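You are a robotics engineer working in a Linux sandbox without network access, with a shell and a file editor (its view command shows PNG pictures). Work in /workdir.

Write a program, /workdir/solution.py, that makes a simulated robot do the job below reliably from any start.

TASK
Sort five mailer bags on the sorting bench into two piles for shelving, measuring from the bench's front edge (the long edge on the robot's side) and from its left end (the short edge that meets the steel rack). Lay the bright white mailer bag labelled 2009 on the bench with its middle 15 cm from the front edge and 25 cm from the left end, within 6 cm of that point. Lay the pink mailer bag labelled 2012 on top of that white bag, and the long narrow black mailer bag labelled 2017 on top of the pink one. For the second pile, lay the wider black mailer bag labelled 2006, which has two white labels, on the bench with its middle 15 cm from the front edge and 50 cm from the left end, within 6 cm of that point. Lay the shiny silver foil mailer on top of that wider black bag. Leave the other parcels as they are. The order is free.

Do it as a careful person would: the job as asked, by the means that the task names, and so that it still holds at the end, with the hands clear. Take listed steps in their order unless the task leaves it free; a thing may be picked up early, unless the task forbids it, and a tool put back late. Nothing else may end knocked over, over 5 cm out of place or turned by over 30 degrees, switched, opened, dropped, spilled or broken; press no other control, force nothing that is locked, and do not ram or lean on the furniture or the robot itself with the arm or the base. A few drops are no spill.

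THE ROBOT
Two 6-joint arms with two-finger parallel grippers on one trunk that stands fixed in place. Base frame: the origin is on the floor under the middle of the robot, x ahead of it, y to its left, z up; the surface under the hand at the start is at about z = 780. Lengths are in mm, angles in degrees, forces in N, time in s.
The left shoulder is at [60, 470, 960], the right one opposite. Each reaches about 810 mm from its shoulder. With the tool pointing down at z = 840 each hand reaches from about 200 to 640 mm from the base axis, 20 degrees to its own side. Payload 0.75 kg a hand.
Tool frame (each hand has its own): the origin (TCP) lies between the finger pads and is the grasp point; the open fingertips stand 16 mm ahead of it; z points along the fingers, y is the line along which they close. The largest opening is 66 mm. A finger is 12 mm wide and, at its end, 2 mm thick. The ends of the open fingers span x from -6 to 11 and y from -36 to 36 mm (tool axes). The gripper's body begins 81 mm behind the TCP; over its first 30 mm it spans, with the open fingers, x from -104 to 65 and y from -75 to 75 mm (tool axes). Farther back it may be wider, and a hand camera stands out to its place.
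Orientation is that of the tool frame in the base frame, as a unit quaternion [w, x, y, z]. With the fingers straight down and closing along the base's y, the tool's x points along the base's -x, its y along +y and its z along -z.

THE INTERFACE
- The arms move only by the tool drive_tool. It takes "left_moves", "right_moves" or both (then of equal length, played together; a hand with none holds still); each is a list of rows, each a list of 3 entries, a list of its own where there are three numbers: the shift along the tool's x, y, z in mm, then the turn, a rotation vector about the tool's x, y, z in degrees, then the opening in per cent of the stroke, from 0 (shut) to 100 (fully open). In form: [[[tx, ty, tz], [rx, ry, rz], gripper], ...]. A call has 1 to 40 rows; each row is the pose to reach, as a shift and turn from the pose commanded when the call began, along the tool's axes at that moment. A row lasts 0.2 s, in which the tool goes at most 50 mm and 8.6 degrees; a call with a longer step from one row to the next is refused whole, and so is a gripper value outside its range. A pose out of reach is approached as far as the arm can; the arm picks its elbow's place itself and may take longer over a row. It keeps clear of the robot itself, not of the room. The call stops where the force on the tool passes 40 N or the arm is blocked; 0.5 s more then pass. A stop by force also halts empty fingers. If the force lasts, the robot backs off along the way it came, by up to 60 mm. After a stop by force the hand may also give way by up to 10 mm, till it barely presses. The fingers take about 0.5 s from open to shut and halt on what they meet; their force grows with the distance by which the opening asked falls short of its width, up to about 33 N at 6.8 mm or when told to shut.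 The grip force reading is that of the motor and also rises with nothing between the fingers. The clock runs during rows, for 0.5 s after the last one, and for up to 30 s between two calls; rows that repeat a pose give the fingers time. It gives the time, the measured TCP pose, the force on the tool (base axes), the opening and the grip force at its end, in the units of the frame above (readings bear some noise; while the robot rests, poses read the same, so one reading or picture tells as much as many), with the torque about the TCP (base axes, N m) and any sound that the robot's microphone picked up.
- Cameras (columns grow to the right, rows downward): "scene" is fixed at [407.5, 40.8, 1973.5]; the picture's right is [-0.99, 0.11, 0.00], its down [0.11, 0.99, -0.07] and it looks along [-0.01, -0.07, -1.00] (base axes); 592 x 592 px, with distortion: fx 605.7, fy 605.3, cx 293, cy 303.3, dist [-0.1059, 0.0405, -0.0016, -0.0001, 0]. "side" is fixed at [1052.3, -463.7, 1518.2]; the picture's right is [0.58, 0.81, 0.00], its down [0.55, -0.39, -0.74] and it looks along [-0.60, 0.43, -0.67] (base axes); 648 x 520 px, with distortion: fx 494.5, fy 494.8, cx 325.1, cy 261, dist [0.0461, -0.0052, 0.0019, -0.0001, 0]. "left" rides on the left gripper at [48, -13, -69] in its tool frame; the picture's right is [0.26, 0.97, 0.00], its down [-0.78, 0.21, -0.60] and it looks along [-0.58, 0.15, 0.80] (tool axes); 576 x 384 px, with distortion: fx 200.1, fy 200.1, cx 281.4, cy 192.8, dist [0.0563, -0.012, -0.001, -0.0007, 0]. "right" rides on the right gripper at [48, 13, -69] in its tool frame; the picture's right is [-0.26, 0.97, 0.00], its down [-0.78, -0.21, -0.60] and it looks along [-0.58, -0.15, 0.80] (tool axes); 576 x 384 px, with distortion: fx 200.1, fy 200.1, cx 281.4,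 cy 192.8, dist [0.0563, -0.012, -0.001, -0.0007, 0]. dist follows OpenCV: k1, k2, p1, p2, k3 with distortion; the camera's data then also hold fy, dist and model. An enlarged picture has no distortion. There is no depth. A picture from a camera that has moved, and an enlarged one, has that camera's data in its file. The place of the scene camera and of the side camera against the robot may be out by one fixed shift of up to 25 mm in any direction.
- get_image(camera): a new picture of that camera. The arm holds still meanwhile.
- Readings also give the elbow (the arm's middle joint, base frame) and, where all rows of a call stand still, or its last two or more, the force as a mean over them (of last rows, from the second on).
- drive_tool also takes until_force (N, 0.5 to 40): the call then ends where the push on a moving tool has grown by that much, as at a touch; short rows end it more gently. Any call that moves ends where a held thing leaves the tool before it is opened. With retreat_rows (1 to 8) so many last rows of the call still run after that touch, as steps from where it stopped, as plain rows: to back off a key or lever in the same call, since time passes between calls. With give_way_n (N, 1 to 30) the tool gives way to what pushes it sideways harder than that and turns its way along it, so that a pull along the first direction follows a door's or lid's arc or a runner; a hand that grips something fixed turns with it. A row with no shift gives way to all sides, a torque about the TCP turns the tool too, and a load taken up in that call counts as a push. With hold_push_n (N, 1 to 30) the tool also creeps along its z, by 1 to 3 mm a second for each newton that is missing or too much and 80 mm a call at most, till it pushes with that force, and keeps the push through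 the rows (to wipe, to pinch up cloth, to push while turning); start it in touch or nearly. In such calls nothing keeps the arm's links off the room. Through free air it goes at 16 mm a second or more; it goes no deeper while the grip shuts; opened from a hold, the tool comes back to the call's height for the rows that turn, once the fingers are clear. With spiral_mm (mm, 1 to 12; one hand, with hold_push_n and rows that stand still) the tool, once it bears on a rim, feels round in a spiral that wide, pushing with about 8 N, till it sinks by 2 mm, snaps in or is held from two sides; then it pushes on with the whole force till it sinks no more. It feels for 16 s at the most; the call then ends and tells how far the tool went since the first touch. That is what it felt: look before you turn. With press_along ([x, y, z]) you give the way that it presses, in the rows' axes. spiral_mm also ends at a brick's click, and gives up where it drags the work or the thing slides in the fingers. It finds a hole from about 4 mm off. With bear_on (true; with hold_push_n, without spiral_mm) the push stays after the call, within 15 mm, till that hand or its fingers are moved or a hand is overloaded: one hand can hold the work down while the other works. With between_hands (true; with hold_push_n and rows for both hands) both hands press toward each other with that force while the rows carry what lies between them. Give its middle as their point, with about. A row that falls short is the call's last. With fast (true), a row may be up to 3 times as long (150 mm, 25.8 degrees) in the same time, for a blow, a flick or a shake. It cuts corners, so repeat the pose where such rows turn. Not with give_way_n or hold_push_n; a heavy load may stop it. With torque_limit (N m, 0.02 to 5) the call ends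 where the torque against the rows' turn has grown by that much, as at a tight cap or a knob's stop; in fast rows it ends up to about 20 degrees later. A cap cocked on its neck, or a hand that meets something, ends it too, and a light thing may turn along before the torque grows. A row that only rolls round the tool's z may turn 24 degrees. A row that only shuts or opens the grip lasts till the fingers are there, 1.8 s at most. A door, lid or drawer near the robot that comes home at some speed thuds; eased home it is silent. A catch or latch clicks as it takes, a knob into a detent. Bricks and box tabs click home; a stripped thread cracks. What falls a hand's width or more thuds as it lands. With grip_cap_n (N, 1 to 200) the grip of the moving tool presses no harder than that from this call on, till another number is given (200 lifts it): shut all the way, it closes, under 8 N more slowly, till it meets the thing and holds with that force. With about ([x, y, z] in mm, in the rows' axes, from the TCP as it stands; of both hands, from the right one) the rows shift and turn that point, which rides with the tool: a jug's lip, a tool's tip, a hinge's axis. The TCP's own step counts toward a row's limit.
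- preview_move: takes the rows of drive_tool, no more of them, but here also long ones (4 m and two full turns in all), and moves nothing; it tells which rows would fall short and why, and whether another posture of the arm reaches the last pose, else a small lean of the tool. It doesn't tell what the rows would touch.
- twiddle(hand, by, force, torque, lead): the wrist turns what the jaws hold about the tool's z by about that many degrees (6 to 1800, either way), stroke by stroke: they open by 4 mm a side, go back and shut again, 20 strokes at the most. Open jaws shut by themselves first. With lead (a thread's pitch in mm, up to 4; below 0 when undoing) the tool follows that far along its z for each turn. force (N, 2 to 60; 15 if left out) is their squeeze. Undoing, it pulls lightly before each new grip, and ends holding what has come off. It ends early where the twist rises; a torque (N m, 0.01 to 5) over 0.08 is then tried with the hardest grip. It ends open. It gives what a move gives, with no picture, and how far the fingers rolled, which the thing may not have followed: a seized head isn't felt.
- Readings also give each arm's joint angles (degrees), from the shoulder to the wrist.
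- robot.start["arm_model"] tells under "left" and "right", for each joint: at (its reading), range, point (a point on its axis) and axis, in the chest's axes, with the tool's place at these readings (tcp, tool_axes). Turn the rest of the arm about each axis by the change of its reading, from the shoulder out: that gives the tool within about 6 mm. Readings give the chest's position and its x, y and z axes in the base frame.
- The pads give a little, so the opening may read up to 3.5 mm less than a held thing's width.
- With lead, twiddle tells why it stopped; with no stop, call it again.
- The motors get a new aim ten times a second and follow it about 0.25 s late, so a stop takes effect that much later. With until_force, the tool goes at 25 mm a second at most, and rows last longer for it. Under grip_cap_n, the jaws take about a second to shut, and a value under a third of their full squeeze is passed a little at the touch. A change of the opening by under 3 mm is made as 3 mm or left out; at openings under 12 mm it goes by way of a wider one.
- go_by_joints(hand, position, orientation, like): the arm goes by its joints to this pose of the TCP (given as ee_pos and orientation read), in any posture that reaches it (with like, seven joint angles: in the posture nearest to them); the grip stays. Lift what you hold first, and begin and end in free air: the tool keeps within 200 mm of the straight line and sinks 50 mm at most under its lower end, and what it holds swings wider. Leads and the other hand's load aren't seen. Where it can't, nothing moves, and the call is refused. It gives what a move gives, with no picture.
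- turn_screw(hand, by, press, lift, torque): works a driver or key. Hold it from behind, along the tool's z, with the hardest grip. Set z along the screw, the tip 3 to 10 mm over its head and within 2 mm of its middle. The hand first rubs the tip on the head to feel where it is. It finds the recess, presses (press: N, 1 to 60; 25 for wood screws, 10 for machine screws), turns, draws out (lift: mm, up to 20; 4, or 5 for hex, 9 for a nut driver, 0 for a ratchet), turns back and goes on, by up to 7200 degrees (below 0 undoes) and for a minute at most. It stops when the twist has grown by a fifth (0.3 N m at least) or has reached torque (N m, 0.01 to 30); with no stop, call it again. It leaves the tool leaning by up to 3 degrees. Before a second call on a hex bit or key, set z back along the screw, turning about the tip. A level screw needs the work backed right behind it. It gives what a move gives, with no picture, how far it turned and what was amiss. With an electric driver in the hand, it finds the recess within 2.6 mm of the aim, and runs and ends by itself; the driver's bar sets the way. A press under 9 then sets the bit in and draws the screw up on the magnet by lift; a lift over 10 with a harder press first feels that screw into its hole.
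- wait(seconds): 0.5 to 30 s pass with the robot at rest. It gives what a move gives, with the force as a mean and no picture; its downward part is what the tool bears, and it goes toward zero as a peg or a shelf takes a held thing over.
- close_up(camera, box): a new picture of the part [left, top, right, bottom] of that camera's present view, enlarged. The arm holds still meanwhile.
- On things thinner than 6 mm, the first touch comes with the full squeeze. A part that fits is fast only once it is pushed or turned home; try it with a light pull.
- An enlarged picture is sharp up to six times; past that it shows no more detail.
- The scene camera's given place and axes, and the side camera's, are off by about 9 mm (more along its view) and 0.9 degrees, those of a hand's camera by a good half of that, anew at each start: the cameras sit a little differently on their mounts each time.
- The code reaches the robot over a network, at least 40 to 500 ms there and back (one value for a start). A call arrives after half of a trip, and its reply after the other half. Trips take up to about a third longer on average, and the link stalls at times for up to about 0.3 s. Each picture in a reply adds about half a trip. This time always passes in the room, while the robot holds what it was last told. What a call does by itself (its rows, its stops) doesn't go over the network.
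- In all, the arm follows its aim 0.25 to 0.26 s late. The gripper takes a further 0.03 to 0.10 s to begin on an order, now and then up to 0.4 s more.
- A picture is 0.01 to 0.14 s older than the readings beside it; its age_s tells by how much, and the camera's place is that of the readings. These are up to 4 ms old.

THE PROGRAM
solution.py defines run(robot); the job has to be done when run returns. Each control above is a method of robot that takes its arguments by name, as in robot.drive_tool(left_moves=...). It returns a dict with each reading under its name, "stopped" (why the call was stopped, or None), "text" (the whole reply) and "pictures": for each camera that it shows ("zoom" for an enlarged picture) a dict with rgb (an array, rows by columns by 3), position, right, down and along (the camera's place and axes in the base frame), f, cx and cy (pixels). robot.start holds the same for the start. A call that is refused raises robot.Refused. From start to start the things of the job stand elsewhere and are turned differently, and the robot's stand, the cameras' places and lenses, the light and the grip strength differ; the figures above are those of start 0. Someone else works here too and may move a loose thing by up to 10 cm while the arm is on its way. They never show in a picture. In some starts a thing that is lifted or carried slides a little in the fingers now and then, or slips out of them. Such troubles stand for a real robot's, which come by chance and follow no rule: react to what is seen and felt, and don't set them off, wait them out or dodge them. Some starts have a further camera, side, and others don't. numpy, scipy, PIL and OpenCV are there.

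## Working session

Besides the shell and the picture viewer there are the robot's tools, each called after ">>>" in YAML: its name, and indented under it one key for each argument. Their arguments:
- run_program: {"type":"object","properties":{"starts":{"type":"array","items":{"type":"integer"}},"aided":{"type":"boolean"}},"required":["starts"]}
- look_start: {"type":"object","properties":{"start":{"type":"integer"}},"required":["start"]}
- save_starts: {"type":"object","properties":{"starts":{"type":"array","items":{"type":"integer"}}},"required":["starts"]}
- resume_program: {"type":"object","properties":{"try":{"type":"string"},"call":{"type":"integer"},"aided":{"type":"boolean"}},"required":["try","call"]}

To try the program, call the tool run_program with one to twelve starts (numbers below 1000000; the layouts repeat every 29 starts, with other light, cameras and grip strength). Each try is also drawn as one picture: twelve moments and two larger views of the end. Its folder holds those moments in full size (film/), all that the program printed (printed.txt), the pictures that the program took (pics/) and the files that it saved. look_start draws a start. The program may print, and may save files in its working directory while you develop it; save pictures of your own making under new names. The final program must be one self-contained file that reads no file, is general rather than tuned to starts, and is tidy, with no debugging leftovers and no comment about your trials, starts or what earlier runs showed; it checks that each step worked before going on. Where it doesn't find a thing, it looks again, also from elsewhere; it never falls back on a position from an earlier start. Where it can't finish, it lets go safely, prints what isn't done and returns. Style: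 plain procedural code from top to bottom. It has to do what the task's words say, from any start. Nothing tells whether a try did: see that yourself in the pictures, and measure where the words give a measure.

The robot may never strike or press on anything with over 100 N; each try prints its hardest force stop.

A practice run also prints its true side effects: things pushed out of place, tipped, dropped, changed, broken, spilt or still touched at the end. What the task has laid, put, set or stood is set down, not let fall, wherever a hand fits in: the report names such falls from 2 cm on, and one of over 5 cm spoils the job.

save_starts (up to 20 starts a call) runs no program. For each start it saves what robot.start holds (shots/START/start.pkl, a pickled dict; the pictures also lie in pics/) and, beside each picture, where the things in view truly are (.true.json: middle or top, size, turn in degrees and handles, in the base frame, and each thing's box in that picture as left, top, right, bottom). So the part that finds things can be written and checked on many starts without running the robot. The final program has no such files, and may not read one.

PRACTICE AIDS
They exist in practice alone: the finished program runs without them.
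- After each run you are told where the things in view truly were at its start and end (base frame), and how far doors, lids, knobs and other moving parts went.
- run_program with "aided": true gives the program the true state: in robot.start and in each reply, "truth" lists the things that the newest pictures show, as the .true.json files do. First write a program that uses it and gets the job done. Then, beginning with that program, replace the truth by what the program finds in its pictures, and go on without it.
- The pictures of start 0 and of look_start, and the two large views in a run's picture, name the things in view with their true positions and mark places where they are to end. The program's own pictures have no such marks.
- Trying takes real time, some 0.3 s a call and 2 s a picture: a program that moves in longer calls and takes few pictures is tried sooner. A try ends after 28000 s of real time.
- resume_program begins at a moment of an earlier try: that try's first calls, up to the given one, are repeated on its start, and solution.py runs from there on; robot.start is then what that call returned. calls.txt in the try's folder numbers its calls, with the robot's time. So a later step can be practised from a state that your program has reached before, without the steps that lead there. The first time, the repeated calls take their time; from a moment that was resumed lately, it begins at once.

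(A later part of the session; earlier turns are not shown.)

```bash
    """For each cell, the sum of image over a rectangle around it (or its rim), per rectangle's area."""
    half = int(np.hypot(*size) / 2 / CELL + 1.5 * rim / CELL) + 2
    cells = np.stack(np.meshgrid(*[np.arange(-half, half + 1) * CELL] * 2, indexing="ij"), -1)
    depth = inside(cells, np.zeros(2), angle, size)
    shape = ramp(depth, -5, -9) * ramp(depth, -rim - 4, -rim) if rim else ramp(depth, -4, 4)
    total = cv2.filter2D(image.astype(np.float32), -1, shape.astype(np.float32), borderType=cv2.BORDER_CONSTANT)
    return total * CELL ** 2 / (size[0] * size[1])


def behind_arms(job, camera):
    """The cells of a top view that the arms hide."""
    hidden = np.zeros(GRID.shape[:2], np.uint8)
    ball = np.vstack([np.eye(3), -np.eye(3), np.array(np.meshgrid(*[[-0.6, 0.6]] * 3)).reshape(3, -1).T])
    for hand in SHOULDER:
        position, axes = measured(job, hand)
        elbow, wrist = np.array(job["reading"][hand + "_elbow"], float), position - HAND * axes[:, 2]
        body = position + BODY @ axes.T
        tips = position + np.array([[0, -36, FINGERTIP], [0, 36, FINGERTIP]]) @ axes.T
        parts = [([tip, tip - 45 * axes[:, 2]], 10) for tip in tips]
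        parts += [(body, 12), (np.vstack([body[2:], tips]), 12), ([position - 100 * axes[:, 2], wrist], 55),
                  ([wrist, elbow], 55), ([elbow, SHOULDER[hand]], 70)]
        for ends, radius in parts:
            points = (np.array(ends)[:, None] + radius * ball).reshape(-1, 3)
            if points[:, 2].max() < camera["position"][2] - 2:
                cells = (along_sight(camera, points, BENCH_Z + SEAM) - GRID[0, 0]) / CELL
                cv2.fillConvexPoly(hidden, cv2.convexHull(cells[:, ::-1].astype(np.int32)), 1)
    return hidden > 0


def take_picture(job, name):
    """A new picture. A hand goes up over the bench for its own and comes back."""
    if name in SHOULDER:
        go(job, name, (LOOKOUT[name], tool_axes(0.0, 10.0), 100))
    camera = dict(job["robot"].get_image(camera=name)["pictures"][name])
    camera["position"] = np.asarray(camera["position"], float) + (job["shift"] if name == "scene" else 0.0)
    camera["hidden"] = behind_arms(job, camera)
    if name in SHOULDER:
        park(job, name)
    return camera


def spare_cameras(job):
    return [name for name in ("side", "left", "right") if name in job["robot"].start["pictures"]]


# ---------------------------------------------------------------- finding the bench and the bags

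def find_bench(camera):
    """The bench's front left corner, the direction of its depth, and how clear the edges are (0 to 1)."""
    rgb, seen = top_view(camera, BENCH_Z)
    seen &= ~camera["hidden"]
    light = np.log(rgb.mean(-1) + 4)
    middle = seen & (np.abs(GRID[..., 0] - 520) < 220) & (np.abs(GRID[..., 1]) < 280)
    if not middle.any():
        return None, None, 0.0
    light -= np.percentile(light[middle], 60)

    def best_edge(origin, inward, along, offsets, span):
        points = origin + offsets[:, None, None] * inward + span[None, :, None] * along
        within, beyond = sample(light, points + 4 * inward), sample(light, points - 4 * inward)
        step = 0.7 * ramp(np.abs(within - beyond), 0, 0.25) + 0.3 * ramp(within - beyond, 0, 0.8)
        like_bench = ramp(np.maximum(np.abs(sample(light, points + 15 * inward)), np.abs(within)), 0.6, 0.3)
        score = (step * like_bench * np.where(within > beyond, 1.0, 0.5) * (sample(seen, points) > 0.99)).mean(1)
        score = np.convolve(score, np.hanning(7) / 3, "same")
        return score.max(), offsets[score.argmax()]

    front_score, front, angle = max(
        (*best_edge(np.zeros(2), unit(a), unit(a + 90), np.arange(100.0, 400), np.arange(-450.0, 300, 6)), a)
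        for a in np.arange(-12, 12.1, 0.5))
    end_score, end = max(
        best_edge(front * unit(angle), unit(angle + a - 90), unit(angle + a), np.arange(-650.0, -150),
                  np.arange(10.0, BENCH_DEPTH - 40, 6)) for a in (-1.0, -0.5, 0.0, 0.5, 1.0))
    return front * unit(angle) + end * unit(angle - 90), angle, min(front_score, end_score)


def colours(job, camera):
    """For each colour, how far each cell of the top view has it, judged against the bare bench."""
    rgb, seen = top_view(camera, BENCH_Z + SEAM)
    seen &= ~camera["hidden"]
    logs = np.log(rgb + 4)
    tone = np.dstack([logs.mean(-1), logs[..., 0] - logs[..., 1], logs[..., :2].mean(-1) - logs[..., 2]])
    rough = np.sqrt(blur((tone[..., 0] - blur(tone[..., 0], 6)) ** 2, 8))
    grain = np.sqrt(blur((tone[..., 0] - blur(tone[..., 0], 3)) ** 2, 4))
    depth, across = on_bench(job, GRID)
    bench = seen & (depth > 10) & (depth < BENCH_DEPTH - 30) & (across > 10)

    if bench.any():
        # Take off the tone of the bare bench, which changes slowly across the picture.
        plain = bench & (rough <= np.percentile(rough[bench], 45))
        smooth = blur(tone, 4)
        x, y = (GRID[..., 0] - 550) / 400, GRID[..., 1] / 600
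        terms = np.dstack([np.ones_like(x), x, y, x * x, x * y, y * y])
        bare = np.median(smooth[plain], 0)
        for tolerance in (0.3, 0.15, 0.1, 0.07):
            error = np.abs(smooth - bare)
            good = plain & (error[..., 0] < tolerance) & (error[..., 1:].max(-1) < 0.03)
            rows = terms[good]
            bare = terms @ np.linalg.solve(rows.T @ rows + np.diag([1e-6] + [20.0] * 5), rows.T @ smooth[good])
        tone -= bare

    light, red, yellow = blur(tone[..., 0], 2), blur(tone[..., 1], 3), blur(tone[..., 2], 3)
    dusky = ramp(blur(tone[..., 0], 8), 0.02, -0.12)
    tests = {
        "black": ramp(light, -0.95, -1.35),
        "card": np.maximum(ramp(yellow - red, 0.08, 0.16) * ramp(red, 0.12, 0.2), ramp(red, 0.5, 0.6)),
        "pink": ramp(red, 0.10, 0.18),
        "foil": ramp(yellow, 0.035, 0.06) * np.maximum(dusky, ramp(yellow, 0.07, 0.1)) * ramp(rough, 0.03, 0.06),
        "white": (ramp(yellow, 0.015, 0.035) * ramp(light, -0.45, -0.25)
                  * np.maximum(ramp(light, 0.0, 0.1), ramp(rough, 0.015, 0.035))),
        "label": ramp(light, 0.08, 0.16) * np.maximum(ramp(light, 0.15, 0.25), ramp(rough, 0.015, 0.035)),
        "bench": ramp(light, -0.7, -0.4) * ramp(np.abs(yellow), 0.06, 0.04) * ramp(grain, 0.08, 0.04),
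        "other": 1.0,
    }
    rest, shares = seen.astype(np.float32), {}
    for colour, test in tests.items():
        shares[colour] = rest * test
        rest = rest - shares[colour]
    return shares


def likeness(name, shares):
    return sum(weight * shares[colour] for colour, weight in LOOKS[name].items())


def outline_in_view(job, camera, name):
    """How deep each cell of a top view lies within a bag as it is known."""
    level = job["bags"][name]["level"]
    return footprint(job, name, along_sight(camera, at_height(GRID, BENCH_Z + SEAM), BENCH_Z + SEAM + level))


def fit_bag(job, camera, shares, name):
    """The outline that fits a bag best in the top view, or None if the picture does not bear it out."""
    known = job["bags"].get(name)
    level = known["level"] if known else 0.0
    eye = camera["position"][2] - BENCH_Z - SEAM
    size = np.array(BAGS[name]["size"]) * eye / (eye - level)
    depth, across = on_bench(job, GRID)
    beside = (depth < -5) | (across < -5)
    visible = sum(shares.values())

    # What other things account for says little about this bag.
    explained = job["clutter"] * (1.0 if known else 0.0)
    for other in laid_before(job, name):
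        explained = np.maximum(explained, likeness(other, shares) * (outline_in_view(job, camera, other) > -5))
    support = likeness(name, shares)
    support = np.where(beside, np.minimum(support, 0.0) - 0.2, np.minimum(support, support * (1.0 - 0.75 * explained)))
    spill = shares[BAGS[name]["colour"]] * ~beside

    nearest = np.minimum(*[reach(hand, GRID) for hand in SHOULDER])
    prior = -ramp(nearest, 780, 880) - ramp(np.minimum(depth, across), 20, 0)
    away = np.full(GRID.shape[:2], np.inf)
    if known:
        expected = along_sight(camera, at_height(known["at"], BENCH_Z + SEAM + level), BENCH_Z + SEAM)
        away = np.linalg.norm(GRID - expected, axis=-1)
        prior -= 0.06 * ramp(away, 0, 60) + 0.15 * ramp(away, 60, 400)
    if name == "wide":
        # Its two labels tell it from other dark things.
        labels = match(shares["white"] + shares["label"], 0, (130, 130))
        prior -= 0.6 * ramp(labels, 0.2, 0.05) * ramp(away, 60, 150)

    def attempt(angle):
        score = blur(match(support, angle, size) - 1.2 * match(spill, angle, size, 22.0), 4)
        shown = match(visible, angle, size)
        # Near where it was last seen, a bag may well lie under an arm or another bag.
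        total = score + prior + 0.45 * (1.0 - shown) * ramp(away, 160, 110)
        cell = np.unravel_index(total.argmax(), total.shape)
        turned = ramp(abs(fold(angle - known["angle"])), 0, 30) if known else 0.0
        return total[cell] - 0.03 * turned, angle, cell, score[cell], shown[cell]

    coarse = max(attempt(angle) for angle in range(-90, 90, 12))[1]
    _, angle, cell, score, shown = max(attempt(coarse + change) for change in (-8, -4, 0, 4, 8))
    if score < 0.4 * shown + (-0.15 if away[cell] < 160 else 0.05):
        return None
    return dict(middle=GRID[cell], angle=float(angle), shown=float(shown), outline=inside(GRID, GRID[cell], angle, size))


def survey(job, camera, names):
    """The bags' places, with those of the named ones as this picture shows them, and the named ones it lacks."""
    shares, fits = colours(job, camera), {}
    for name in reversed(job["order"]):
        if name in names:
            fits[name] = fit_bag(job, camera, shares, name)
            outline = fits[name] and fits[name]["outline"]
        else:
            outline = outline_in_view(job, camera, name) if name in job["bags"] else None
        if outline is not None:
            shares = {colour: share * ramp(outline, -2, -6) for colour, share in shares.items()}

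    # From the bottom up: the higher a bag lies, the nearer it is to the camera than the top view has it.
    new = dict(job, bags=dict(job["bags"]))
    for name in filter(fits.get, job["order"]):
        seen_at = at_height(fits[name]["middle"], BENCH_Z + SEAM)
        level = job["bags"][name]["level"] if name in job["bags"] else 0.0
        for _ in range(4):
            level = bearing_height(new, name, along_sight(camera, seen_at, BENCH_Z + SEAM + level))
        new["bags"][name] = dict(at=along_sight(camera, seen_at, BENCH_Z + SEAM + level), level=level,
                                 angle=fits[name]["angle"], shown=fits[name]["shown"])
    return new["bags"], [name for name in names if not fits[name]]


def spare_picture(job, name, trusted):
    """A picture from another camera, shifted so that it agrees with the scene camera about the trusted bags."""
    camera = take_picture(job, name)
    if trusted:
        bags, lacking = survey(job, camera, trusted)
        errors = [job["bags"][bag]["at"] - bags[bag]["at"] for bag in trusted
                  if bag not in lacking and bags[bag]["shown"] > 0.6]
        if errors:
            camera["position"] += np.append(np.median(errors, 0), 0.0)
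    return camera


def locate_bench(job):
    """Find the bench's edges, from elsewhere if the scene camera does not show them. True if found."""
    for name in ["scene"] + spare_cameras(job):
        corner, angle, clearness = find_bench(spare_picture(job, name, [] if name == "scene" else list(job["bags"])))
        if clearness > 0.3:
            job["corner"], job["angle"] = corner, angle
            return True
    return False


def locate_bags(job):
    """Bring the bags' places up to date, from elsewhere for those that the scene camera does not show."""
    scene = take_picture(job, "scene")
    job["bags"], lacking = survey(job, scene, list(BAGS))
    # A bag under another one stays where it was last seen.
    lacking = [name for name in lacking if name not in job["bags"] or not lying_on(job, name)]
    for name in spare_cameras(job):
        if lacking:
            camera = spare_picture(job, name, [bag for bag in job["bags"] if bag not in lacking])
            job["bags"], lacking = survey(job, camera, lacking)
    for name in lacking:
        job["bags"].pop(name, None)

    job["clutter"] = blur(1.0 - colours(job, scene)["bench"], 6) > 0.6
    for name in job["bags"]:
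        job["clutter"] &= outline_in_view(job, scene, name) < -12


# ---------------------------------------------------------------- camera to hand

def fingertip_offset(job, hand, spot):
    """Show the fingers to the scene camera, open and shut. Gives their place as read less their place as seen."""
    axes = tool_axes(job["angle"], 58.0)
    position = at_height(spot, BENCH_Z + 110.0)
    if go(job, hand, (position + 90 * UP, tool_axes(job["angle"], 30.0), 100), (position, axes, 100), step=40.0):
        return None
    scene = job["robot"].start["pictures"]["scene"]
    corners = project(scene, position + np.array([[x, y, 0.0] for x in (-90, 90) for y in (-90, 90)]))
    height, width = scene["rgb"].shape[:2]
    box = np.clip([*corners.min(0), *corners.max(0)], 0, [width, height] * 2).astype(int).tolist()
    if min(box[2] - box[0], box[3] - box[1]) < 30:
        return None
    views = []
    for opening in (100, 0):
        if drive(job, hand, [(position, axes, opening)] * 3):
            return None
        views.append(job["robot"].close_up(camera="scene", box=box)["pictures"]["zoom"])
    position, axes = measured(job, hand)
    tip = position + FINGERTIP * axes[:, 2]

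    # The shut fingers are what has turned dark; their tips are its foremost point.
    grid = tip[:2] + np.stack(np.meshgrid(*[np.arange(-80.0, 80.0)] * 2, indexing="ij"), -1)
    (spread, seen), (shut, _) = [top_view(view, tip[2], grid) for view in views]
    darker = cv2.GaussianBlur(np.log(spread.mean(-1) + 4) - np.log(shut.mean(-1) + 4), (0, 0), 0.8) > 0.35
    count, labels, stats, _ = cv2.connectedComponentsWithStats((darker & seen).astype(np.uint8))
    if count < 2 or stats[1:, cv2.CC_STAT_AREA].max() < 150:
        return None
    fingers = grid[labels == 1 + stats[1:, cv2.CC_STAT_AREA].argmax()]
    forward = tip[:2] - along_sight(scene, tip - 30 * axes[:, 2], tip[2])
    ahead = fingers @ forward / np.linalg.norm(forward)
    offset = tip[:2] - fingers[ahead > ahead.max() - 4].mean(0)
    return offset if np.linalg.norm(offset) < 70 else None


def calibrate(job):
    """Correct the scene camera's place by where it sees the fingertips over bare bench."""
    depth, across = on_bench(job, GRID)
    taken = job["clutter"] | (depth < 0) | (across < 0)
    for name in job["bags"]:
        taken |= footprint(job, name) > 0
    room = cv2.distanceTransform((~taken).astype(np.uint8), cv2.DIST_L2, 3) * CELL
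    offsets = []
    for hand in SHOULDER:
        aside = np.abs(GRID[..., 1] - SHOULDER[hand][1])
        merit = np.minimum(room, 110) - np.abs(GRID[..., 0] - 430) * 0.3 - np.abs(aside - 400) * 0.3
        merit[(depth > RACK_DEPTH) | (reach(hand, GRID) > EASY_REACH)] = -np.inf
        offset = fingertip_offset(job, hand, GRID[np.unravel_index(merit.argmax(), merit.shape)])
        park(job, hand)
        if offset is not None:
            offsets.append(offset)
    if offsets:
        job["shift"] = np.append(np.mean(offsets, 0), 0.0)
        for bag in job["bags"].values():
            bag["at"] = bag["at"] + job["shift"][:2]


# ---------------------------------------------------------------- moving a bag

def plan_move(job, hand, name, goal, angle, level):
    """How a hand takes a bag to goal: pinch point, yaw, lean and the turn on the way. None if out of reach."""
    bag, size = job["bags"][name], BAGS[name]["size"]
    facing = heading(hand, bag["at"])
    wish = fold(angle - bag["angle"])
    # Best are upright fingers that close across the bag's width, and a bag that ends in line with its base.
    options = []
    for lean in range(0, 49, 3):
        for yaw in facing + np.arange(-90, 91, 10):
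            for spin in {wish, wish - 180 * np.sign(wish), 0.7 * wish, 0.4 * wish, 0.0}:
                twist = abs(yaw + spin - heading(hand, goal))
                cost = (lean + 1.5 * max(0, lean - 33) + 0.17 * size[0] / size[1] * abs(fold(yaw - bag["angle"]))
                        + 0.4 * abs(fold(wish - spin)) + 0.05 * abs(spin) + 0.04 * twist + 0.08 * abs(yaw - facing))
                if twist < 130:
                    options.append((cost, lean, yaw, spin))

    best, least = None, np.inf
    for cost, lean, yaw, spin in sorted(options):
        if cost >= least:
            break
        axes, end_axes = tool_axes(yaw, lean), tool_axes(yaw + spin, lean)
        for pull in (0, 12, 25, 40, 55, 75, 95):
            pinch = bag["at"] - pull * unit(facing)
            depth, across = on_bench(job, pinch + (BODY @ axes.T)[:, :2])
            if depth.max() > RACK_DEPTH:
                pinch = pinch + max(0.0, 12.0 - across.min()) * unit(job["angle"] - 90)
            # The soft arm draws in a little as it lets go.
            place = goal + turn("z", spin)[:2, :2] @ (pinch - bag["at"]) + 10 * unit(heading(hand, goal))
            if (footprint(job, name, pinch) > 15
                    and comfortable(hand, at_height(pinch, BENCH_Z + bag["level"] + 15), axes)
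                    and all(comfortable(hand, at_height(place, BENCH_Z + level + z), end_axes) for z in (25, 90))):
                cost += 0.7 * np.linalg.norm(pinch - bag["at"])
                if cost < least:
                    least, best = cost, dict(hand=hand, name=name, goal=goal, level=level, pinch=pinch, place=place,
                                             yaw=yaw, lean=lean, spin=spin)
                break
    return best


def height_on_the_way(job, move):
    """The top of the highest other bag that the carried one passes over."""
    bag, highest = job["bags"][move["name"]], 0.0
    for other in set(job["bags"]) - {move["name"]}:
        outline = GRID[footprint(job, other) > 8][::5]
        for part in np.linspace(0, 1, 9):
            middle, angle = bag["at"] + (move["goal"] - bag["at"]) * part, bag["angle"] + move["spin"] * part
            if (inside(outline, middle, angle, BAGS[move["name"]]["size"]) > 0).any():
                highest = max(highest, job["bags"][other]["level"] + BAGS[other]["thick"])
    return highest


def press_on_bag(job, move):
    """Press the open fingers into the bag. True if they are there, and the bag still is."""
    hand, name, pinch = move["hand"], move["name"], move["pinch"]
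    bag, axes = job["bags"][name], tool_axes(move["yaw"], move["lean"])
    tips_on_bench = BENCH_Z - FINGERTIP * axes[2, 2]
    highest = max(other["level"] for other in job["bags"].values())
    above = reachable_pose(hand, at_height(pinch, tips_on_bench + highest + 85), axes, 100)
    if go(job, hand, gate(job, hand, pinch, tool_axes(move["yaw"], move["lean"] / 2), 100), above):
        return False

    # The arm is softer far out, so it is aimed deeper there for the same push.
    pressed = at_height(pinch, tips_on_bench + 0.85 * bag["level"] + np.interp(reach(hand, pinch), (330, 560), (6, 1)))
    if go(job, hand, (pressed, axes, 100), step=22.0) and measured(job, hand)[0][2] > pressed[2] + 25:
        return False

    # Someone may have moved the bag meanwhile. The arm hides much of it, so one doubt in a row is enough.
    bags, _ = survey(job, take_picture(job, "scene"), [name])
    job["doubted"] = not job["doubted"] and np.linalg.norm(bags[name]["at"] - bag["at"]) > 35
    return not job["doubted"]


def carry_bag(job, move):
    """Pinch the bag, carry it and lower it. Notes where it should now be, and whether it was set down."""
    hand, name = move["hand"], move["name"]
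    bag, (pressed, _, _) = job["bags"][name], job["aim"][hand]
    axes, end_axes = tool_axes(move["yaw"], move["lean"]), tool_axes(move["yaw"] + move["spin"], move["lean"])
    tips_on_bench = BENCH_Z - FINGERTIP * axes[2, 2]
    over = height_on_the_way(job, move)
    carry = tips_on_bench + (over + 44 if over else 22)

    def aloft(xy, facing):
        sag = np.interp(reach(hand, xy), (360, 690), (15, 45))
        return reachable_pose(hand, at_height(xy, carry + sag), facing, 0)

    # All in one call, since the film creeps out of the fingers with time. A row that
    # only shut them would wait for them, so the first rows move by a hair.
    lifted, arrived = aloft(move["pinch"], axes), aloft(move["place"], end_axes)
    lowered = (at_height(move["place"], tips_on_bench + move["level"] + 6), end_axes, 0)
    poses = [(pressed + 0.3 * (row % 2) * UP, axes, 0) for row in range(3)]
    poses += glide(poses[-1], lifted) + glide(lifted, arrived) + glide(arrived, lowered, 30.0)
    trouble = drive(job, hand, poses)

    position, axes = measured(job, hand)
    job["order"] = [other for other in job["order"] if other != name] + [name]
    if trouble and np.linalg.norm(position - lowered[0]) > 20:
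        level = bearing_height(job, name, position[:2])
        job["bags"][name] = dict(bag, at=position[:2], level=level)
        job["set_down"].discard(name)
        if "left the tool" not in trouble:
            go(job, hand, (at_height(position[:2], min(position[2], tips_on_bench + level + 6)), axes, 0), step=15.0)
        return
    job["bags"][name] = dict(bag, at=move["goal"], level=move["level"], angle=bag["angle"] + move["spin"])
    # Pinched film can read as no opening at all; after a long move the next picture tells if it came along.
    if trouble or job["reading"][hand + "_opening"] > 0.1 or np.linalg.norm(move["goal"] - bag["at"]) > 80:
        job["set_down"].add(name)


def let_go(job, hand):
    """Open the fingers and draw them straight up, without dragging the bag along."""
    for opening in (60, 100):
        if job["reading"][hand + "_opening"] < 30:
            drive(job, hand, [(*job["aim"][hand][:2], opening)])
    for _ in range(2):
        position, axes, opening = job["aim"][hand]
        if not go(job, hand, reachable_pose(hand, position - 40 * axes[:, 2] + 45 * UP, axes, opening), step=25.0):
            break


# ---------------------------------------------------------------- what to do next

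def belong_under(name):
    base = BAGS[name]["on"]
    return belong_under(base) + [base] if base in BAGS else []


def destination(job, name):
    """Where a bag is to lie: its middle, its angle and the height of what bears it."""
    base = BAGS[name]["on"]
    if base in BAGS:
        below = job["bags"][base]
        return below["at"], below["angle"], below["level"] + BAGS[base]["thick"]
    square = job["angle"] + 90 * np.round((job["bags"][name]["angle"] - job["angle"]) / 90)
    return job["corner"] + base[0] * unit(job["angle"]) + base[1] * unit(job["angle"] - 90), square, 0.0


def in_place(job, name):
    """Whether a bag has been set down where it belongs, on the right things and on nothing else."""
    if name not in job["set_down"] or any(other not in job["bags"] for other in belong_under(name) + [name]):
        return False
    beneath = [other for other in laid_before(job, name) if name in lying_on(job, other)]
    if beneath != belong_under(name):
        return False
    # A bag that bears another, or has often been moved, is not taken up again for a small error.
    tolerance = 45 if lying_on(job, name) or job["tries"][name] >= 4 else 28
    return np.linalg.norm(job["bags"][name]["at"] - destination(job, name)[0]) < tolerance


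def free_spot(job, name, hand, next_hand):
    """A bare place on the bench for a bag that hand brings and next_hand fetches."""
    bag = job["bags"][name]
    depth, across = on_bench(job, GRID)
    taken = job["clutter"] | (depth < 0) | (across < 30)
    for other in job["bags"]:
        if other != name:
            taken |= footprint(job, other) > -8
        # A bag that is put aside stays for a while, so it keeps off the places of the piles.
        if hand == next_hand and not belong_under(other):
            taken |= inside(GRID, *destination(job, other)[:2], BAGS[other]["size"]) > 0
    near, far = np.sort([reach(hand, GRID), reach(next_hand, GRID)], 0)
    effort = (0.1 * np.linalg.norm(GRID - bag["at"], axis=-1) + np.maximum(near - 590, 0) + np.maximum(far - 590, 0)
              + 5 * np.maximum(far - 690, 0) + 5 * np.maximum(300 - near, 0))
    options = []
    for angle in (bag["angle"], job["angle"], job["angle"] + 90):
        cost = effort + 3000 * match(taken, angle, np.array(BAGS[name]["size"]) + 20.0)
        cell = np.unravel_index(cost.argmin(), cost.shape)
        options.append((cost[cell] + 0.5 * abs(fold(angle - bag["angle"])), angle, cell))
    _, angle, cell = min(options)
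    return GRID[cell], angle, 0.0


def next_move(job, name):
    """The move that brings this bag nearer to its place, or clears the way for it. None if no hand can."""
    goal, angle, level = destination(job, name)
    in_the_way = lying_on(job, name) + [other for other in job["bags"] if other not in belong_under(name) + [name]
                                        and overlap(job, name, goal, angle, other) > 600]
    if in_the_way:
        name = max(in_the_way, key=job["order"].index)
        while lying_on(job, name):
            name = lying_on(job, name)[-1]
    bag = job["bags"][name]
    fetcher = layer = min(SHOULDER, key=lambda hand: reach(hand, bag["at"]))

    move = None
    if not in_the_way:
        layer = min(SHOULDER, key=lambda hand: (reach(hand, goal) > EASY_REACH,
                                                max(reach(hand, bag["at"]), reach(hand, goal))))
        if reach(layer, bag["at"]) < FAR_REACH:
            move = plan_move(job, layer, name, goal, angle, level)
    # Failing that, the nearer hand puts it where the other can take it, or at least draws it closer.
    closer = bag["at"] - 90 * unit(heading(fetcher, bag["at"]))
    return (move or plan_move(job, fetcher, name, *free_spot(job, name, fetcher, layer))
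            or plan_move(job, fetcher, name, closer, bag["angle"], 0.0))


def next_bag(job):
    """The first bag that is not in place and can be laid now, or None."""
    for name in BAGS:
        if (name in job["bags"] and job["tries"][name] < MOST_TRIES and not in_place(job, name)
                and all(in_place(job, other) for other in belong_under(name))):
            return name
    return None


def run(robot):
    job = dict(robot=robot, reading=robot.start, aim={}, shift=np.zeros(3), doubted=False,
               bags={}, clutter=np.zeros(GRID.shape[:2], bool),
               order=list(BAGS),          # a bag can lie only on those before it
               set_down=set(), tries=dict.fromkeys(BAGS, 0))
    for hand in SHOULDER:
        job["aim"][hand] = (*measured(job, hand), 100)
    for hand in SHOULDER:
        park(job, hand)

    if not locate_bench(job):
        print("Not done: the bench's edges were not found, so no bag was moved.")
        return
    locate_bags(job)
    calibrate(job)
    locate_bench(job)
    locate_bags(job)

    while name := next_bag(job):
        job["tries"][name] += 1
        move = next_move(job, name)
        if move:
            if press_on_bag(job, move):
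                carry_bag(job, move)
            let_go(job, move["hand"])
            park(job, move["hand"])
        locate_bags(job)

    undone = [BAGS[name]["title"] + (" is not in place" if name in job["bags"] else " was not found")
              for name in BAGS if not in_place(job, name)]
    print("Not done: " + "; ".join(undone) + "." if undone else "Both piles are laid.")
E
cat > dev/wrap.py <<'E'


# ======== dev wrapper ========
import json as _json, time as _time
_NAMES={(174,230):'white',(160,187):'pink',(235,117):'long',(176,217):'wide',(200,120):'foil'}
_D=dict(pos={},tt={},moves=[],job=None)
def _log(**k):
    open('log.jsonl','a').write(_json.dumps(k,default=lambda o:sorted(o) if isinstance(o,set) else np.round(np.asarray(o,float),2).tolist())+'\n')
def _track(r):
    if 'truth' not in r: return
    from scipy.optimize import linear_sum_assignment as lsa
    ts=[t for t in r['truth'] if 'mailer' in t['name']]
    for t in r['truth']:
        if 'bench' in t['name'] and 'top' in t: _D['c0']=np.array([t['top'][0]-130,t['top'][1]+850])
    rest=[]; got=set()
    for t in ts:
        n=_NAMES.get(tuple(int(v) for v in t['size'][:2])) if 'size' in t else None
        if n: _D['pos'][n]=np.array(t['centre'],float); _D['tt'][n]=t; got.add(n)
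        elif 'size' not in t: rest.append(t)
    names=[n for n in BAGS if n not in got and n in _D['pos']]
    if rest and names:
        C=np.array([[np.linalg.norm(np.array(t['centre'])-_D['pos'][n])*0.01*(0.1 if n==_D.get('cur') else 1)+(1000 if ('foil' in t['name'])!=(n=='foil') else 0) for t in rest] for n in names])
        if len(rest)==len(names):
            for n,t in zip(names,rest): _D['pos'][n]=np.array(t['centre'],float); _D['tt'][n]=t
        else:
            for i,j in zip(*lsa(C)):
                if C[i,j]<900: _D['pos'][names[i]]=np.array(rest[j]['centre'],float); _D['tt'][names[i]]=rest[j]
class _Spy:
    def __init__(s,r): s.r=r; s.start=r.start; s.Refused=r.Refused; s.n=0
    def __getattr__(s,k):
        f=getattr(s.r,k)
        def g(**kw):
            s.n+=1
            try: o=f(**kw)
            except s.Refused as e:
                _log(ev='refused',n=s.n,k=k,why=str(e)); _D['moves'].append('REF'); raise
            _track(o); _D['t']=o.get('time',_D.get('t'))
            if k=='drive_tool':
                h='left' if 'left_moves' in kw else 'right'; rows=kw[h+'_moves']
                _log(ev='drive',n=s.n,t=o['time'],h=h,rows=len(rows),g=rows[-1][2],p=o[h+'_ee_pos'],F=o[h+'_contact_force'],op=o[h+'_opening'],j=o[h+'_joint angles'],stop=o['stopped'],
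                     bag=_D['tt'].get(_D.get('cur')),text=[l for l in o['text'].split('\n') if not l.startswith(('left_','right_','chest','time'))][:6])
            if k=='get_image' and _D.get('spoil'): _D['spoil'](kw['camera'],o['pictures'][kw['camera']],s.n)
            return o
        return g
_take=take_picture
def take_picture(job,name):
    c=_take(job,name); c['name']=name; _D['npic']=_D.get('npic',0)+1; c['k']=_D['npic']; return c
_survey=survey
def survey(job,camera,names):
    _D['job']=job; b,d=_survey(job,camera,names)
    _log(ev='survey',n=job['robot'].n,t=_D.get('t'),cam=camera['name'],k=camera['k'],campos=camera['position'],args=[names if len(names)<5 else None],doubt=d,before=job['bags'],bags=b,order=job['order'],corner=job['corner'],angle=job['angle'],shift=job['shift'],true=_D['pos'],c0=_D.get('c0'),
         aim={h:[job['reading'][h+'_ee_pos'],job['reading'][h+'_orientation'],job['reading'][h+'_elbow']] for h in SHOULDER})
    return b,d
_fb=find_bench
def find_bench(camera):
    o=_fb(camera); _log(ev='bench',cam=camera['name'],corner=o[0],angle=o[1],q=o[2],c0=_D.get('c0')); return o
_press=press_on_bag
def press_on_bag(job,move):
    _D['cur']=move['name']; _log(ev='plan',hand=move['hand'],name=move['name'],goal=move['goal'],level=move['level'],plan=move)
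    ok=_press(job,move); _D['moves'].append(move['name'][:2]+move['hand'][0].upper()+('' if ok else '?')); return ok
_drive=drive
def drive(job,hand,poses):
    t=_drive(job,hand,poses)
    if t: _log(ev='trouble',why=t); _D['moves'].append('!' if 'left the tool' in t else 'F' if 'force' in t else t[:12])
    return t
_lg=let_go
def let_go(job,hand):
    _lg(job,hand); _log(ev='moved')
_fo=fingertip_offset
def fingertip_offset(job,hand,spot):
    o=_fo(job,hand,spot); _log(ev='cal',hand=hand,spot=spot,offset=o)
    if o is None: _D['moves'].append('nocal')
    return o
_run=run
def run(robot):
    _track(robot.start); t0=_time.time()
    _run(_Spy(robot))
    o=' '.join(_D['moves'])+f" | real {_time.time()-t0:.0f}"
    if 'c0' in _D and len(_D['pos'])==5:
        P=_D['pos']; c0=_D['c0']
        for n,b in BAGS.items():
            g=P[b['on']][:2] if b['on'] in BAGS else c0+[b['on'][0],-b['on'][1]]
            o+=f" {n[:2]} {np.linalg.norm(P[n][:2]-g):.0f}/z{P[n][2]-780:.0f}"
    print(o)
E
sed -i "s/T={N\[tuple(int(v) for v in x\['size'\]\[:2\])\]:x for x in t if 'mailer' in x\['name'\]}/T={N.get(tuple(int(v) for v in x['size'][:2])):x for x in t if 'mailer' in x['name']}/" dev/common.py
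cat > dev/replay.py <<'E'
# replay the surveys of old-format runs (010) with the new code
import sys,json,glob,time; sys.path.insert(0,'/workdir/dev')
from common import *
import main as M
R=lambda v:','.join(f'{x:.0f}' for x in v)
d=sys.argv[1]; mx=int(sys.argv[2]) if len(sys.argv)>2 else 99
E=[json.loads(l) for l in open(d+'/log.jsonl')]
pics=sorted(glob.glob(d+'/pics/*_scene.png'))[1:]
S=[(i,e) for i,e in enumerate(E) if e['ev']=='survey']
job=dict(bags={},order=list(M.BAGS),clutter=np.zeros(M.GRID.shape[:2],bool)); last=0; k=0
for (i,e),f in zip(S,pics):
    if e['args'] and e['args'][0]: continue
    k+=1
    if k>mx: break
    pl=[x for x in E[last:i] if x['ev']=='plan' and x['plan']]; mv=[x for x in E[last:i] if x['ev']=='drive' and x['g']==0]; last=i
    if pl and mv:
        p=pl[-1]; n=p['name']; job['order']=[x for x in job['order'] if x!=n]+[n]
        if mv[-1]['stop']: job['bags'][n]=dict(job['bags'][n],at=np.array(mv[-1]['p'][:2]),level=M.bearing_height(job,n,np.array(mv[-1]['p'][:2])))
        else: job['bags'][n]=dict(at=np.array(p['goal']),level=p['level'],angle=job['bags'][n]['angle']+p['plan']['spin'])
    c=loadpic(f); c['position']=c['position']+np.array(e['shift'].get('scene',[0,0,0]))
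    job['corner']=np.array(e['corner']); job['angle']=e['angle']
    job['reading']={h+s:e['aim'][h][j] for h in M.SHOULDER for j,s in enumerate(['_ee_pos','_orientation','_elbow'])}
    c['hidden']=M.behind_arms(job,c); t0=time.time()
    job['bags'],lack=M.survey(job,c,list(M.BAGS))
    job["clutter"] = M.blur(1.0 - M.colours(job, c)["bench"], 6) > 0.6
    for n in job["bags"]: job["clutter"] &= M.outline_in_view(job, c, n) < -12
    o=f"{e['n']:3d} "
    for n,v in job['bags'].items():
        t=e['true'][n]; o+=f"{n[:2]}{'?' if n in lack else ''} e{R(v['at']-t[:2])} a{v['angle']:.0f} l{v['level']:.0f}/{t[2]-796:.0f} s{v.get('shown',0):.1f}|"
    print(o,f'{time.time()-t0:.1f}',flush=True)
E
(for s in 1 8; do echo == $s; python3 dev/replay.py runs/010_start$s 12; done > /tmp/a.txt 2>&1 & for s in 24 19; do echo == $s; python3 dev/replay.py runs/010_start$s 12; done > /tmp/b.txt 2>&1; wait); cat /tmp/a.txt /tmp/b.txt
```

```text
== 1
  5 wh e-13,13 a-6 l0/11 s1.0|pi e-2,14 a6 l0/4 s1.0|lo e1,16 a6 l0/9 s1.0|wi e2,1 a-94 l0/7 s1.0|fo e2,5 a-2 l0/3 s1.0| 4.5
 20 wh e-10,7 a-6 l0/11 s1.0|pi e-2,8 a6 l0/4 s1.0|lo e4,13 a6 l0/9 s1.0|wi e2,-2 a-94 l0/7 s1.0|fo e5,-1 a-2 l0/3 s1.0| 4.5
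 28 wh e-10,-2 a-6 l0/0 s1.0|pi e-2,8 a6 l0/4 s1.0|lo e4,13 a6 l0/9 s1.0|wi e2,-2 a-94 l0/7 s1.0|fo e5,-1 a-2 l0/3 s1.0| 4.3
 36 wh e-9,-5 a-6 l0/-1 s0.2|pi e-5,6 a-2 l42/38 s1.0|lo e4,13 a6 l0/9 s1.0|wi e2,-2 a-94 l0/7 s1.0|fo e5,-1 a-2 l0/3 s1.0| 4.0
 44 wh e-12,-9 a-6 l0/-1 s0.1|pi e-1,-5 a-2 l42/33 s0.2|lo e-8,2 a2 l75/60 s1.0|wi e2,-2 a-94 l0/7 s1.0|fo e5,-1 a-2 l0/3 s1.0| 4.3
 52 wh e-12,-9 a-6 l0/-1 s0.1|pi e-1,-5 a-2 l42/33 s0.2|lo e-11,2 a2 l75/60 s1.0|wi e-1,-3 a62 l0/-1 s1.0|fo e5,-1 a-2 l0/3 s1.0| 3.5
 60 wh e-12,-9 a-6 l0/-1 s0.1|pi e-1,-5 a-2 l42/33 s0.2|lo e-11,2 a2 l75/60 s1.0|wi e-4,-5 a62 l0/-1 s0.3|fo e1,-0 a70 l34/29 s1.0| 3.7
 68 wh e-12,-9 a-6 l0/-1 s0.1|pi e-1,-5 a-2 l42/33 s0.2|lo e-11,2 a2 l75/60 s1.0|wi e-3,-7 a62 l0/-3 s1.0|fo e3,-7 a70 l0/-1 s1.0| 4.1
 76 wh e-12,-9 a-6 l0/-1 s0.2|pi e-3,-7 a2 l42/30 s0.5|lo e-9,9 a-2 l54/23 s1.0|wi e-3,-4 a62 l0/-3 s1.0|fo e3,-7 a66 l0/-1 s1.0| 4.5
 84 wh e-12,-7 a-10 l0/-1 s0.4|pi e-0,-16 a-6 l42/27 s0.3|lo e-5,7 a-6 l75/23 s1.0|wi e-3,-4 a62 l0/-3 s1.0|fo e3,-7 a66 l0/-1 s1.0| 3.9
 92 wh e-14,-7 a-14 l0/-1 s0.3|pi e2,-14 a-22 l42/23 s0.1|lo e-10,7 a-34 l75/46 s1.0|wi e-3,-4 a62 l0/-3 s1.0|fo e3,-7 a66 l0/-1 s1.0| 3.3
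100 wh e-14,-7 a-14 l0/-1 s0.3|pi e2,-14 a-22 l42/23 s0.1|lo e-10,7 a-34 l75/46 s1.0|wi e-5,-2 a-74 l0/-3 s1.0|fo e3,-7 a58 l0/-1 s1.0| 3.7
== 8
  5 wh e5,-1 a-2 l0/11 s1.0|pi e5,1 a18 l0/4 s1.0|lo e-1,-7 a18 l0/9 s1.0|wi e-1,-4 a-94 l0/7 s1.0|fo e2,-8 a-2 l0/3 s1.0| 3.3
 20 wh e5,2 a-2 l0/11 s1.0|pi e5,4 a18 l0/4 s1.0|lo e-1,-4 a18 l0/9 s1.0|wi e-1,-1 a-94 l0/7 s1.0|fo e2,-5 a-2 l0/3 s1.0| 3.6
 28 wh e3,2 a-2 l0/2 s1.0|pi e5,4 a18 l0/4 s1.0|lo e-1,-4 a18 l0/9 s1.0|wi e-1,-1 a-94 l0/7 s1.0|fo e2,-5 a-2 l0/3 s1.0| 3.8
 36 wh e3,2 a-2 l0/2 s1.0|pi e6,-2 a-2 l0/-2 s1.0|lo e-1,-4 a18 l0/9 s1.0|wi e-1,-1 a-94 l0/7 s1.0|fo e2,-5 a-2 l0/3 s1.0| 4.8
 44 wh e3,2 a-2 l0/2 s1.0|pi e7,1 a2 l0/-1 s1.0|lo e-1,-4 a18 l0/9 s1.0|wi e-1,-1 a-94 l0/7 s1.0|fo e2,-5 a-2 l0/3 s1.0| 4.4
 52 wh e4,2 a-2 l0/1 s0.2|pi e8,-6 a-10 l42/38 s1.0|lo e-1,-4 a18 l0/9 s1.0|wi e-1,-1 a-94 l0/7 s1.0|fo e2,-5 a-2 l0/3 s1.0| 5.4
 60 wh e4,2 a-2 l0/1 s0.2|pi e8,-6 a-10 l42/38 s1.0|lo e-1,0 a6 l0/1 s1.0|wi e-1,-1 a-94 l0/7 s1.0|fo e2,-5 a-2 l0/3 s1.0| 5.4
 68 wh e1,-4 a-2 l0/1 s0.1|pi e5,-9 a-10 l42/37 s0.8|lo e-12,5 a-18 l8/15 s1.0|wi e-1,-1 a-94 l0/7 s1.0|fo e2,-5 a-2 l0/3 s1.0| 3.8
 76 wh e-1,1 a-6 l0/1 s0.1|pi e7,-8 a-14 l42/35 s0.1|lo e-1,-3 a-10 l75/66 s1.0|wi e-1,-1 a-94 l0/7 s1.0|fo e2,-5 a-2 l0/3 s1.0| 4.3
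 84 wh e-1,1 a-6 l0/1 s0.1|pi e7,-8 a-14 l42/35 s0.1|lo e-1,-3 a-6 l75/66 s1.0|wi e1,1 a-58 l0/-1 s1.0|fo e2,-5 a-2 l0/3 s1.0| 5.3
 92 wh e-1,1 a-6 l0/1 s0.1|pi e7,-8 a-14 l42/35 s0.1|lo e-1,-3 a-6 l75/66 s1.0|wi e0,0 a70 l0/-1 s1.0|fo e2,-5 a-2 l0/3 s1.0| 4.6
100 wh e-1,1 a-6 l0/1 s0.1|pi e7,-8 a-14 l42/35 s0.1|lo e-1,-3 a-6 l75/66 s1.0|wi e-1,1 a-78 l0/0 s1.0|fo e2,-5 a-2 l0/3 s1.0| 4.6
== 24
  5 wh e3,-5 a-18 l0/11 s1.0|pi e5,1 a14 l0/4 s1.0|lo e-1,-3 a-2 l0/9 s1.0|wi e5,-1 a78 l0/7 s1.0|fo e6,-1 a2 l0/3 s1.0| 5.4
 20 wh e0,-11 a-18 l0/11 s1.0|pi e-1,-5 a14 l0/4 s1.0|lo e-4,-9 a-2 l0/9 s1.0|wi e2,-7 a78 l0/7 s1.0|fo e3,-7 a2 l0/3 s1.0| 4.2
 28 wh e-4,-9 a-6 l0/1 s1.0|pi e-1,-5 a14 l0/4 s1.0|lo e-4,-9 a-2 l0/9 s1.0|wi e2,-7 a78 l0/7 s1.0|fo e3,-7 a2 l0/3 s1.0| 4.4
 36 wh e0,-11 a6 l0/1 s1.0|pi e-1,-5 a14 l0/4 s1.0|lo e-4,-9 a-2 l0/9 s1.0|wi e2,-7 a78 l0/7 s1.0|fo e3,-7 a2 l0/3 s1.0| 4.2
 44 wh e-1,-7 a14 l0/0 s0.3|pi e4,-18 a-14 l42/38 s1.0|lo e-4,-9 a-2 l0/9 s1.0|wi e2,-7 a78 l0/7 s1.0|fo e3,-7 a2 l0/3 s1.0| 3.8
 52 wh e-3,-9 a10 l0/0 s1.0|pi e-3,-10 a-22 l0/1 s1.0|lo e-4,-9 a-2 l0/9 s1.0|wi e2,-7 a78 l0/7 s1.0|fo e3,-7 a2 l0/3 s1.0| 5.0
 60 wh e-3,-12 a10 l0/0 s1.0|pi e-3,-10 a-22 l0/1 s1.0|lo e-4,-9 a-2 l0/9 s1.0|wi e2,-7 a78 l0/7 s1.0|fo e3,-7 a2 l0/3 s1.0| 4.7
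 68 wh e-1,-9 a-14 l0/0 s1.0|pi e-3,-10 a-22 l0/0 s1.0|lo e-4,-9 a-2 l0/9 s1.0|wi e2,-7 a78 l0/7 s1.0|fo e3,-7 a2 l0/3 s1.0| 4.1
 76 wh e-3,-12 a-14 l0/0 s1.0|pi e-1,-10 a-26 l0/0 s1.0|lo e-4,-9 a-2 l0/9 s1.0|wi e2,-7 a78 l0/7 s1.0|fo e3,-7 a2 l0/3 s1.0| 4.3
 84 wh e-2,-13 a2 l0/1 s1.0|pi e-4,-11 a-26 l0/0 s1.0|lo e-4,-9 a-2 l0/9 s1.0|wi e2,-7 a78 l0/7 s1.0|fo e3,-7 a2 l0/3 s1.0| 4.2
 92 wh e-2,-13 a2 l0/0 s0.2|pi e3,-19 a-2 l42/39 s1.0|lo e-4,-9 a-2 l0/9 s1.0|wi e2,-7 a78 l0/7 s1.0|fo e3,-7 a2 l0/3 s1.0| 4.1
100 wh? e-173,-9 a2 l0/-1 s0.2|pi e-7,-4 a-26 l0/30 s1.0|lo e-4,-9 a-2 l0/9 s1.0|wi e2,-7 a78 l0/7 s1.0|fo e3,-7 a2 l0/3 s1.0| 4.2
== 19
  5 wh e9,15 a-6 l0/11 s1.0|pi e6,14 a-90 l0/4 s1.0|lo e4,11 a-2 l0/9 s1.0|wi e11,12 a82 l0/7 s1.0|fo e11,10 a-2 l0/3 s1.0| 4.2
 20 wh e0,-3 a-6 l0/11 s1.0|pi e-3,-4 a-90 l0/4 s1.0|lo e-2,-7 a-2 l0/9 s1.0|wi e2,-6 a82 l0/7 s1.0|fo e2,-8 a-2 l0/3 s1.0| 4.5
 28 wh e-2,-8 a10 l0/0 s1.0|pi e-3,-4 a-90 l0/4 s1.0|lo e-2,-7 a-2 l0/9 s1.0|wi e2,-6 a82 l0/7 s1.0|fo e2,-8 a-2 l0/3 s1.0| 4.5
 36 wh e-3,-10 a6 l0/-1 s1.0|pi e-3,-4 a-90 l0/4 s1.0|lo e-2,-7 a-2 l0/9 s1.0|wi e2,-6 a82 l0/7 s1.0|fo e2,-8 a-2 l0/3 s1.0| 4.5
 44 wh e-1,-11 a6 l0/-1 s0.2|pi e2,-9 a10 l42/36 s1.0|lo e-2,-7 a-2 l0/9 s1.0|wi e2,-6 a82 l0/7 s1.0|fo e2,-8 a-2 l0/3 s1.0| 5.6
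 52 wh e-1,-11 a6 l0/-1 s0.2|pi e2,-9 a10 l42/36 s1.0|lo e-2,-9 a6 l0/0 s1.0|wi e2,-6 a82 l0/7 s1.0|fo e2,-8 a-2 l0/3 s1.0| 5.6
 60 wh e-1,-11 a6 l0/-1 s0.2|pi e3,-9 a10 l42/36 s0.9|lo e-3,-6 a-70 l0/4 s1.0|wi e2,-6 a82 l0/7 s1.0|fo e2,-8 a-2 l0/3 s1.0| 5.4
 68 wh e-4,-8 a6 l0/-1 s0.2|pi e6,-14 a2 l42/39 s0.9|lo e-3,-6 a-66 l0/3 s1.0|wi e2,-6 a82 l0/7 s1.0|fo e2,-8 a-2 l0/3 s1.0| 4.6
 76 wh e-7,-8 a6 l0/-1 s0.1|pi e8,-17 a-6 l42/38 s0.1|lo e18,-9 a6 l75/66 s1.0|wi e2,-6 a82 l0/7 s1.0|fo e2,-8 a-2 l0/3 s1.0| 4.2
 84 wh e-7,-8 a6 l0/-1 s0.1|pi e8,-17 a-6 l42/38 s0.1|lo e18,-9 a6 l75/66 s1.0|wi e1,-6 a78 l0/-1 s1.0|fo e2,-8 a-2 l0/3 s1.0| 4.5
 92 wh e-7,-8 a6 l0/-1 s0.1|pi e8,-17 a-6 l42/38 s0.1|lo e18,-9 a6 l75/66 s1.0|wi e-3,-6 a78 l0/-1 s0.2|fo e5,1 a-90 l34/28 s1.0| 3.6
```

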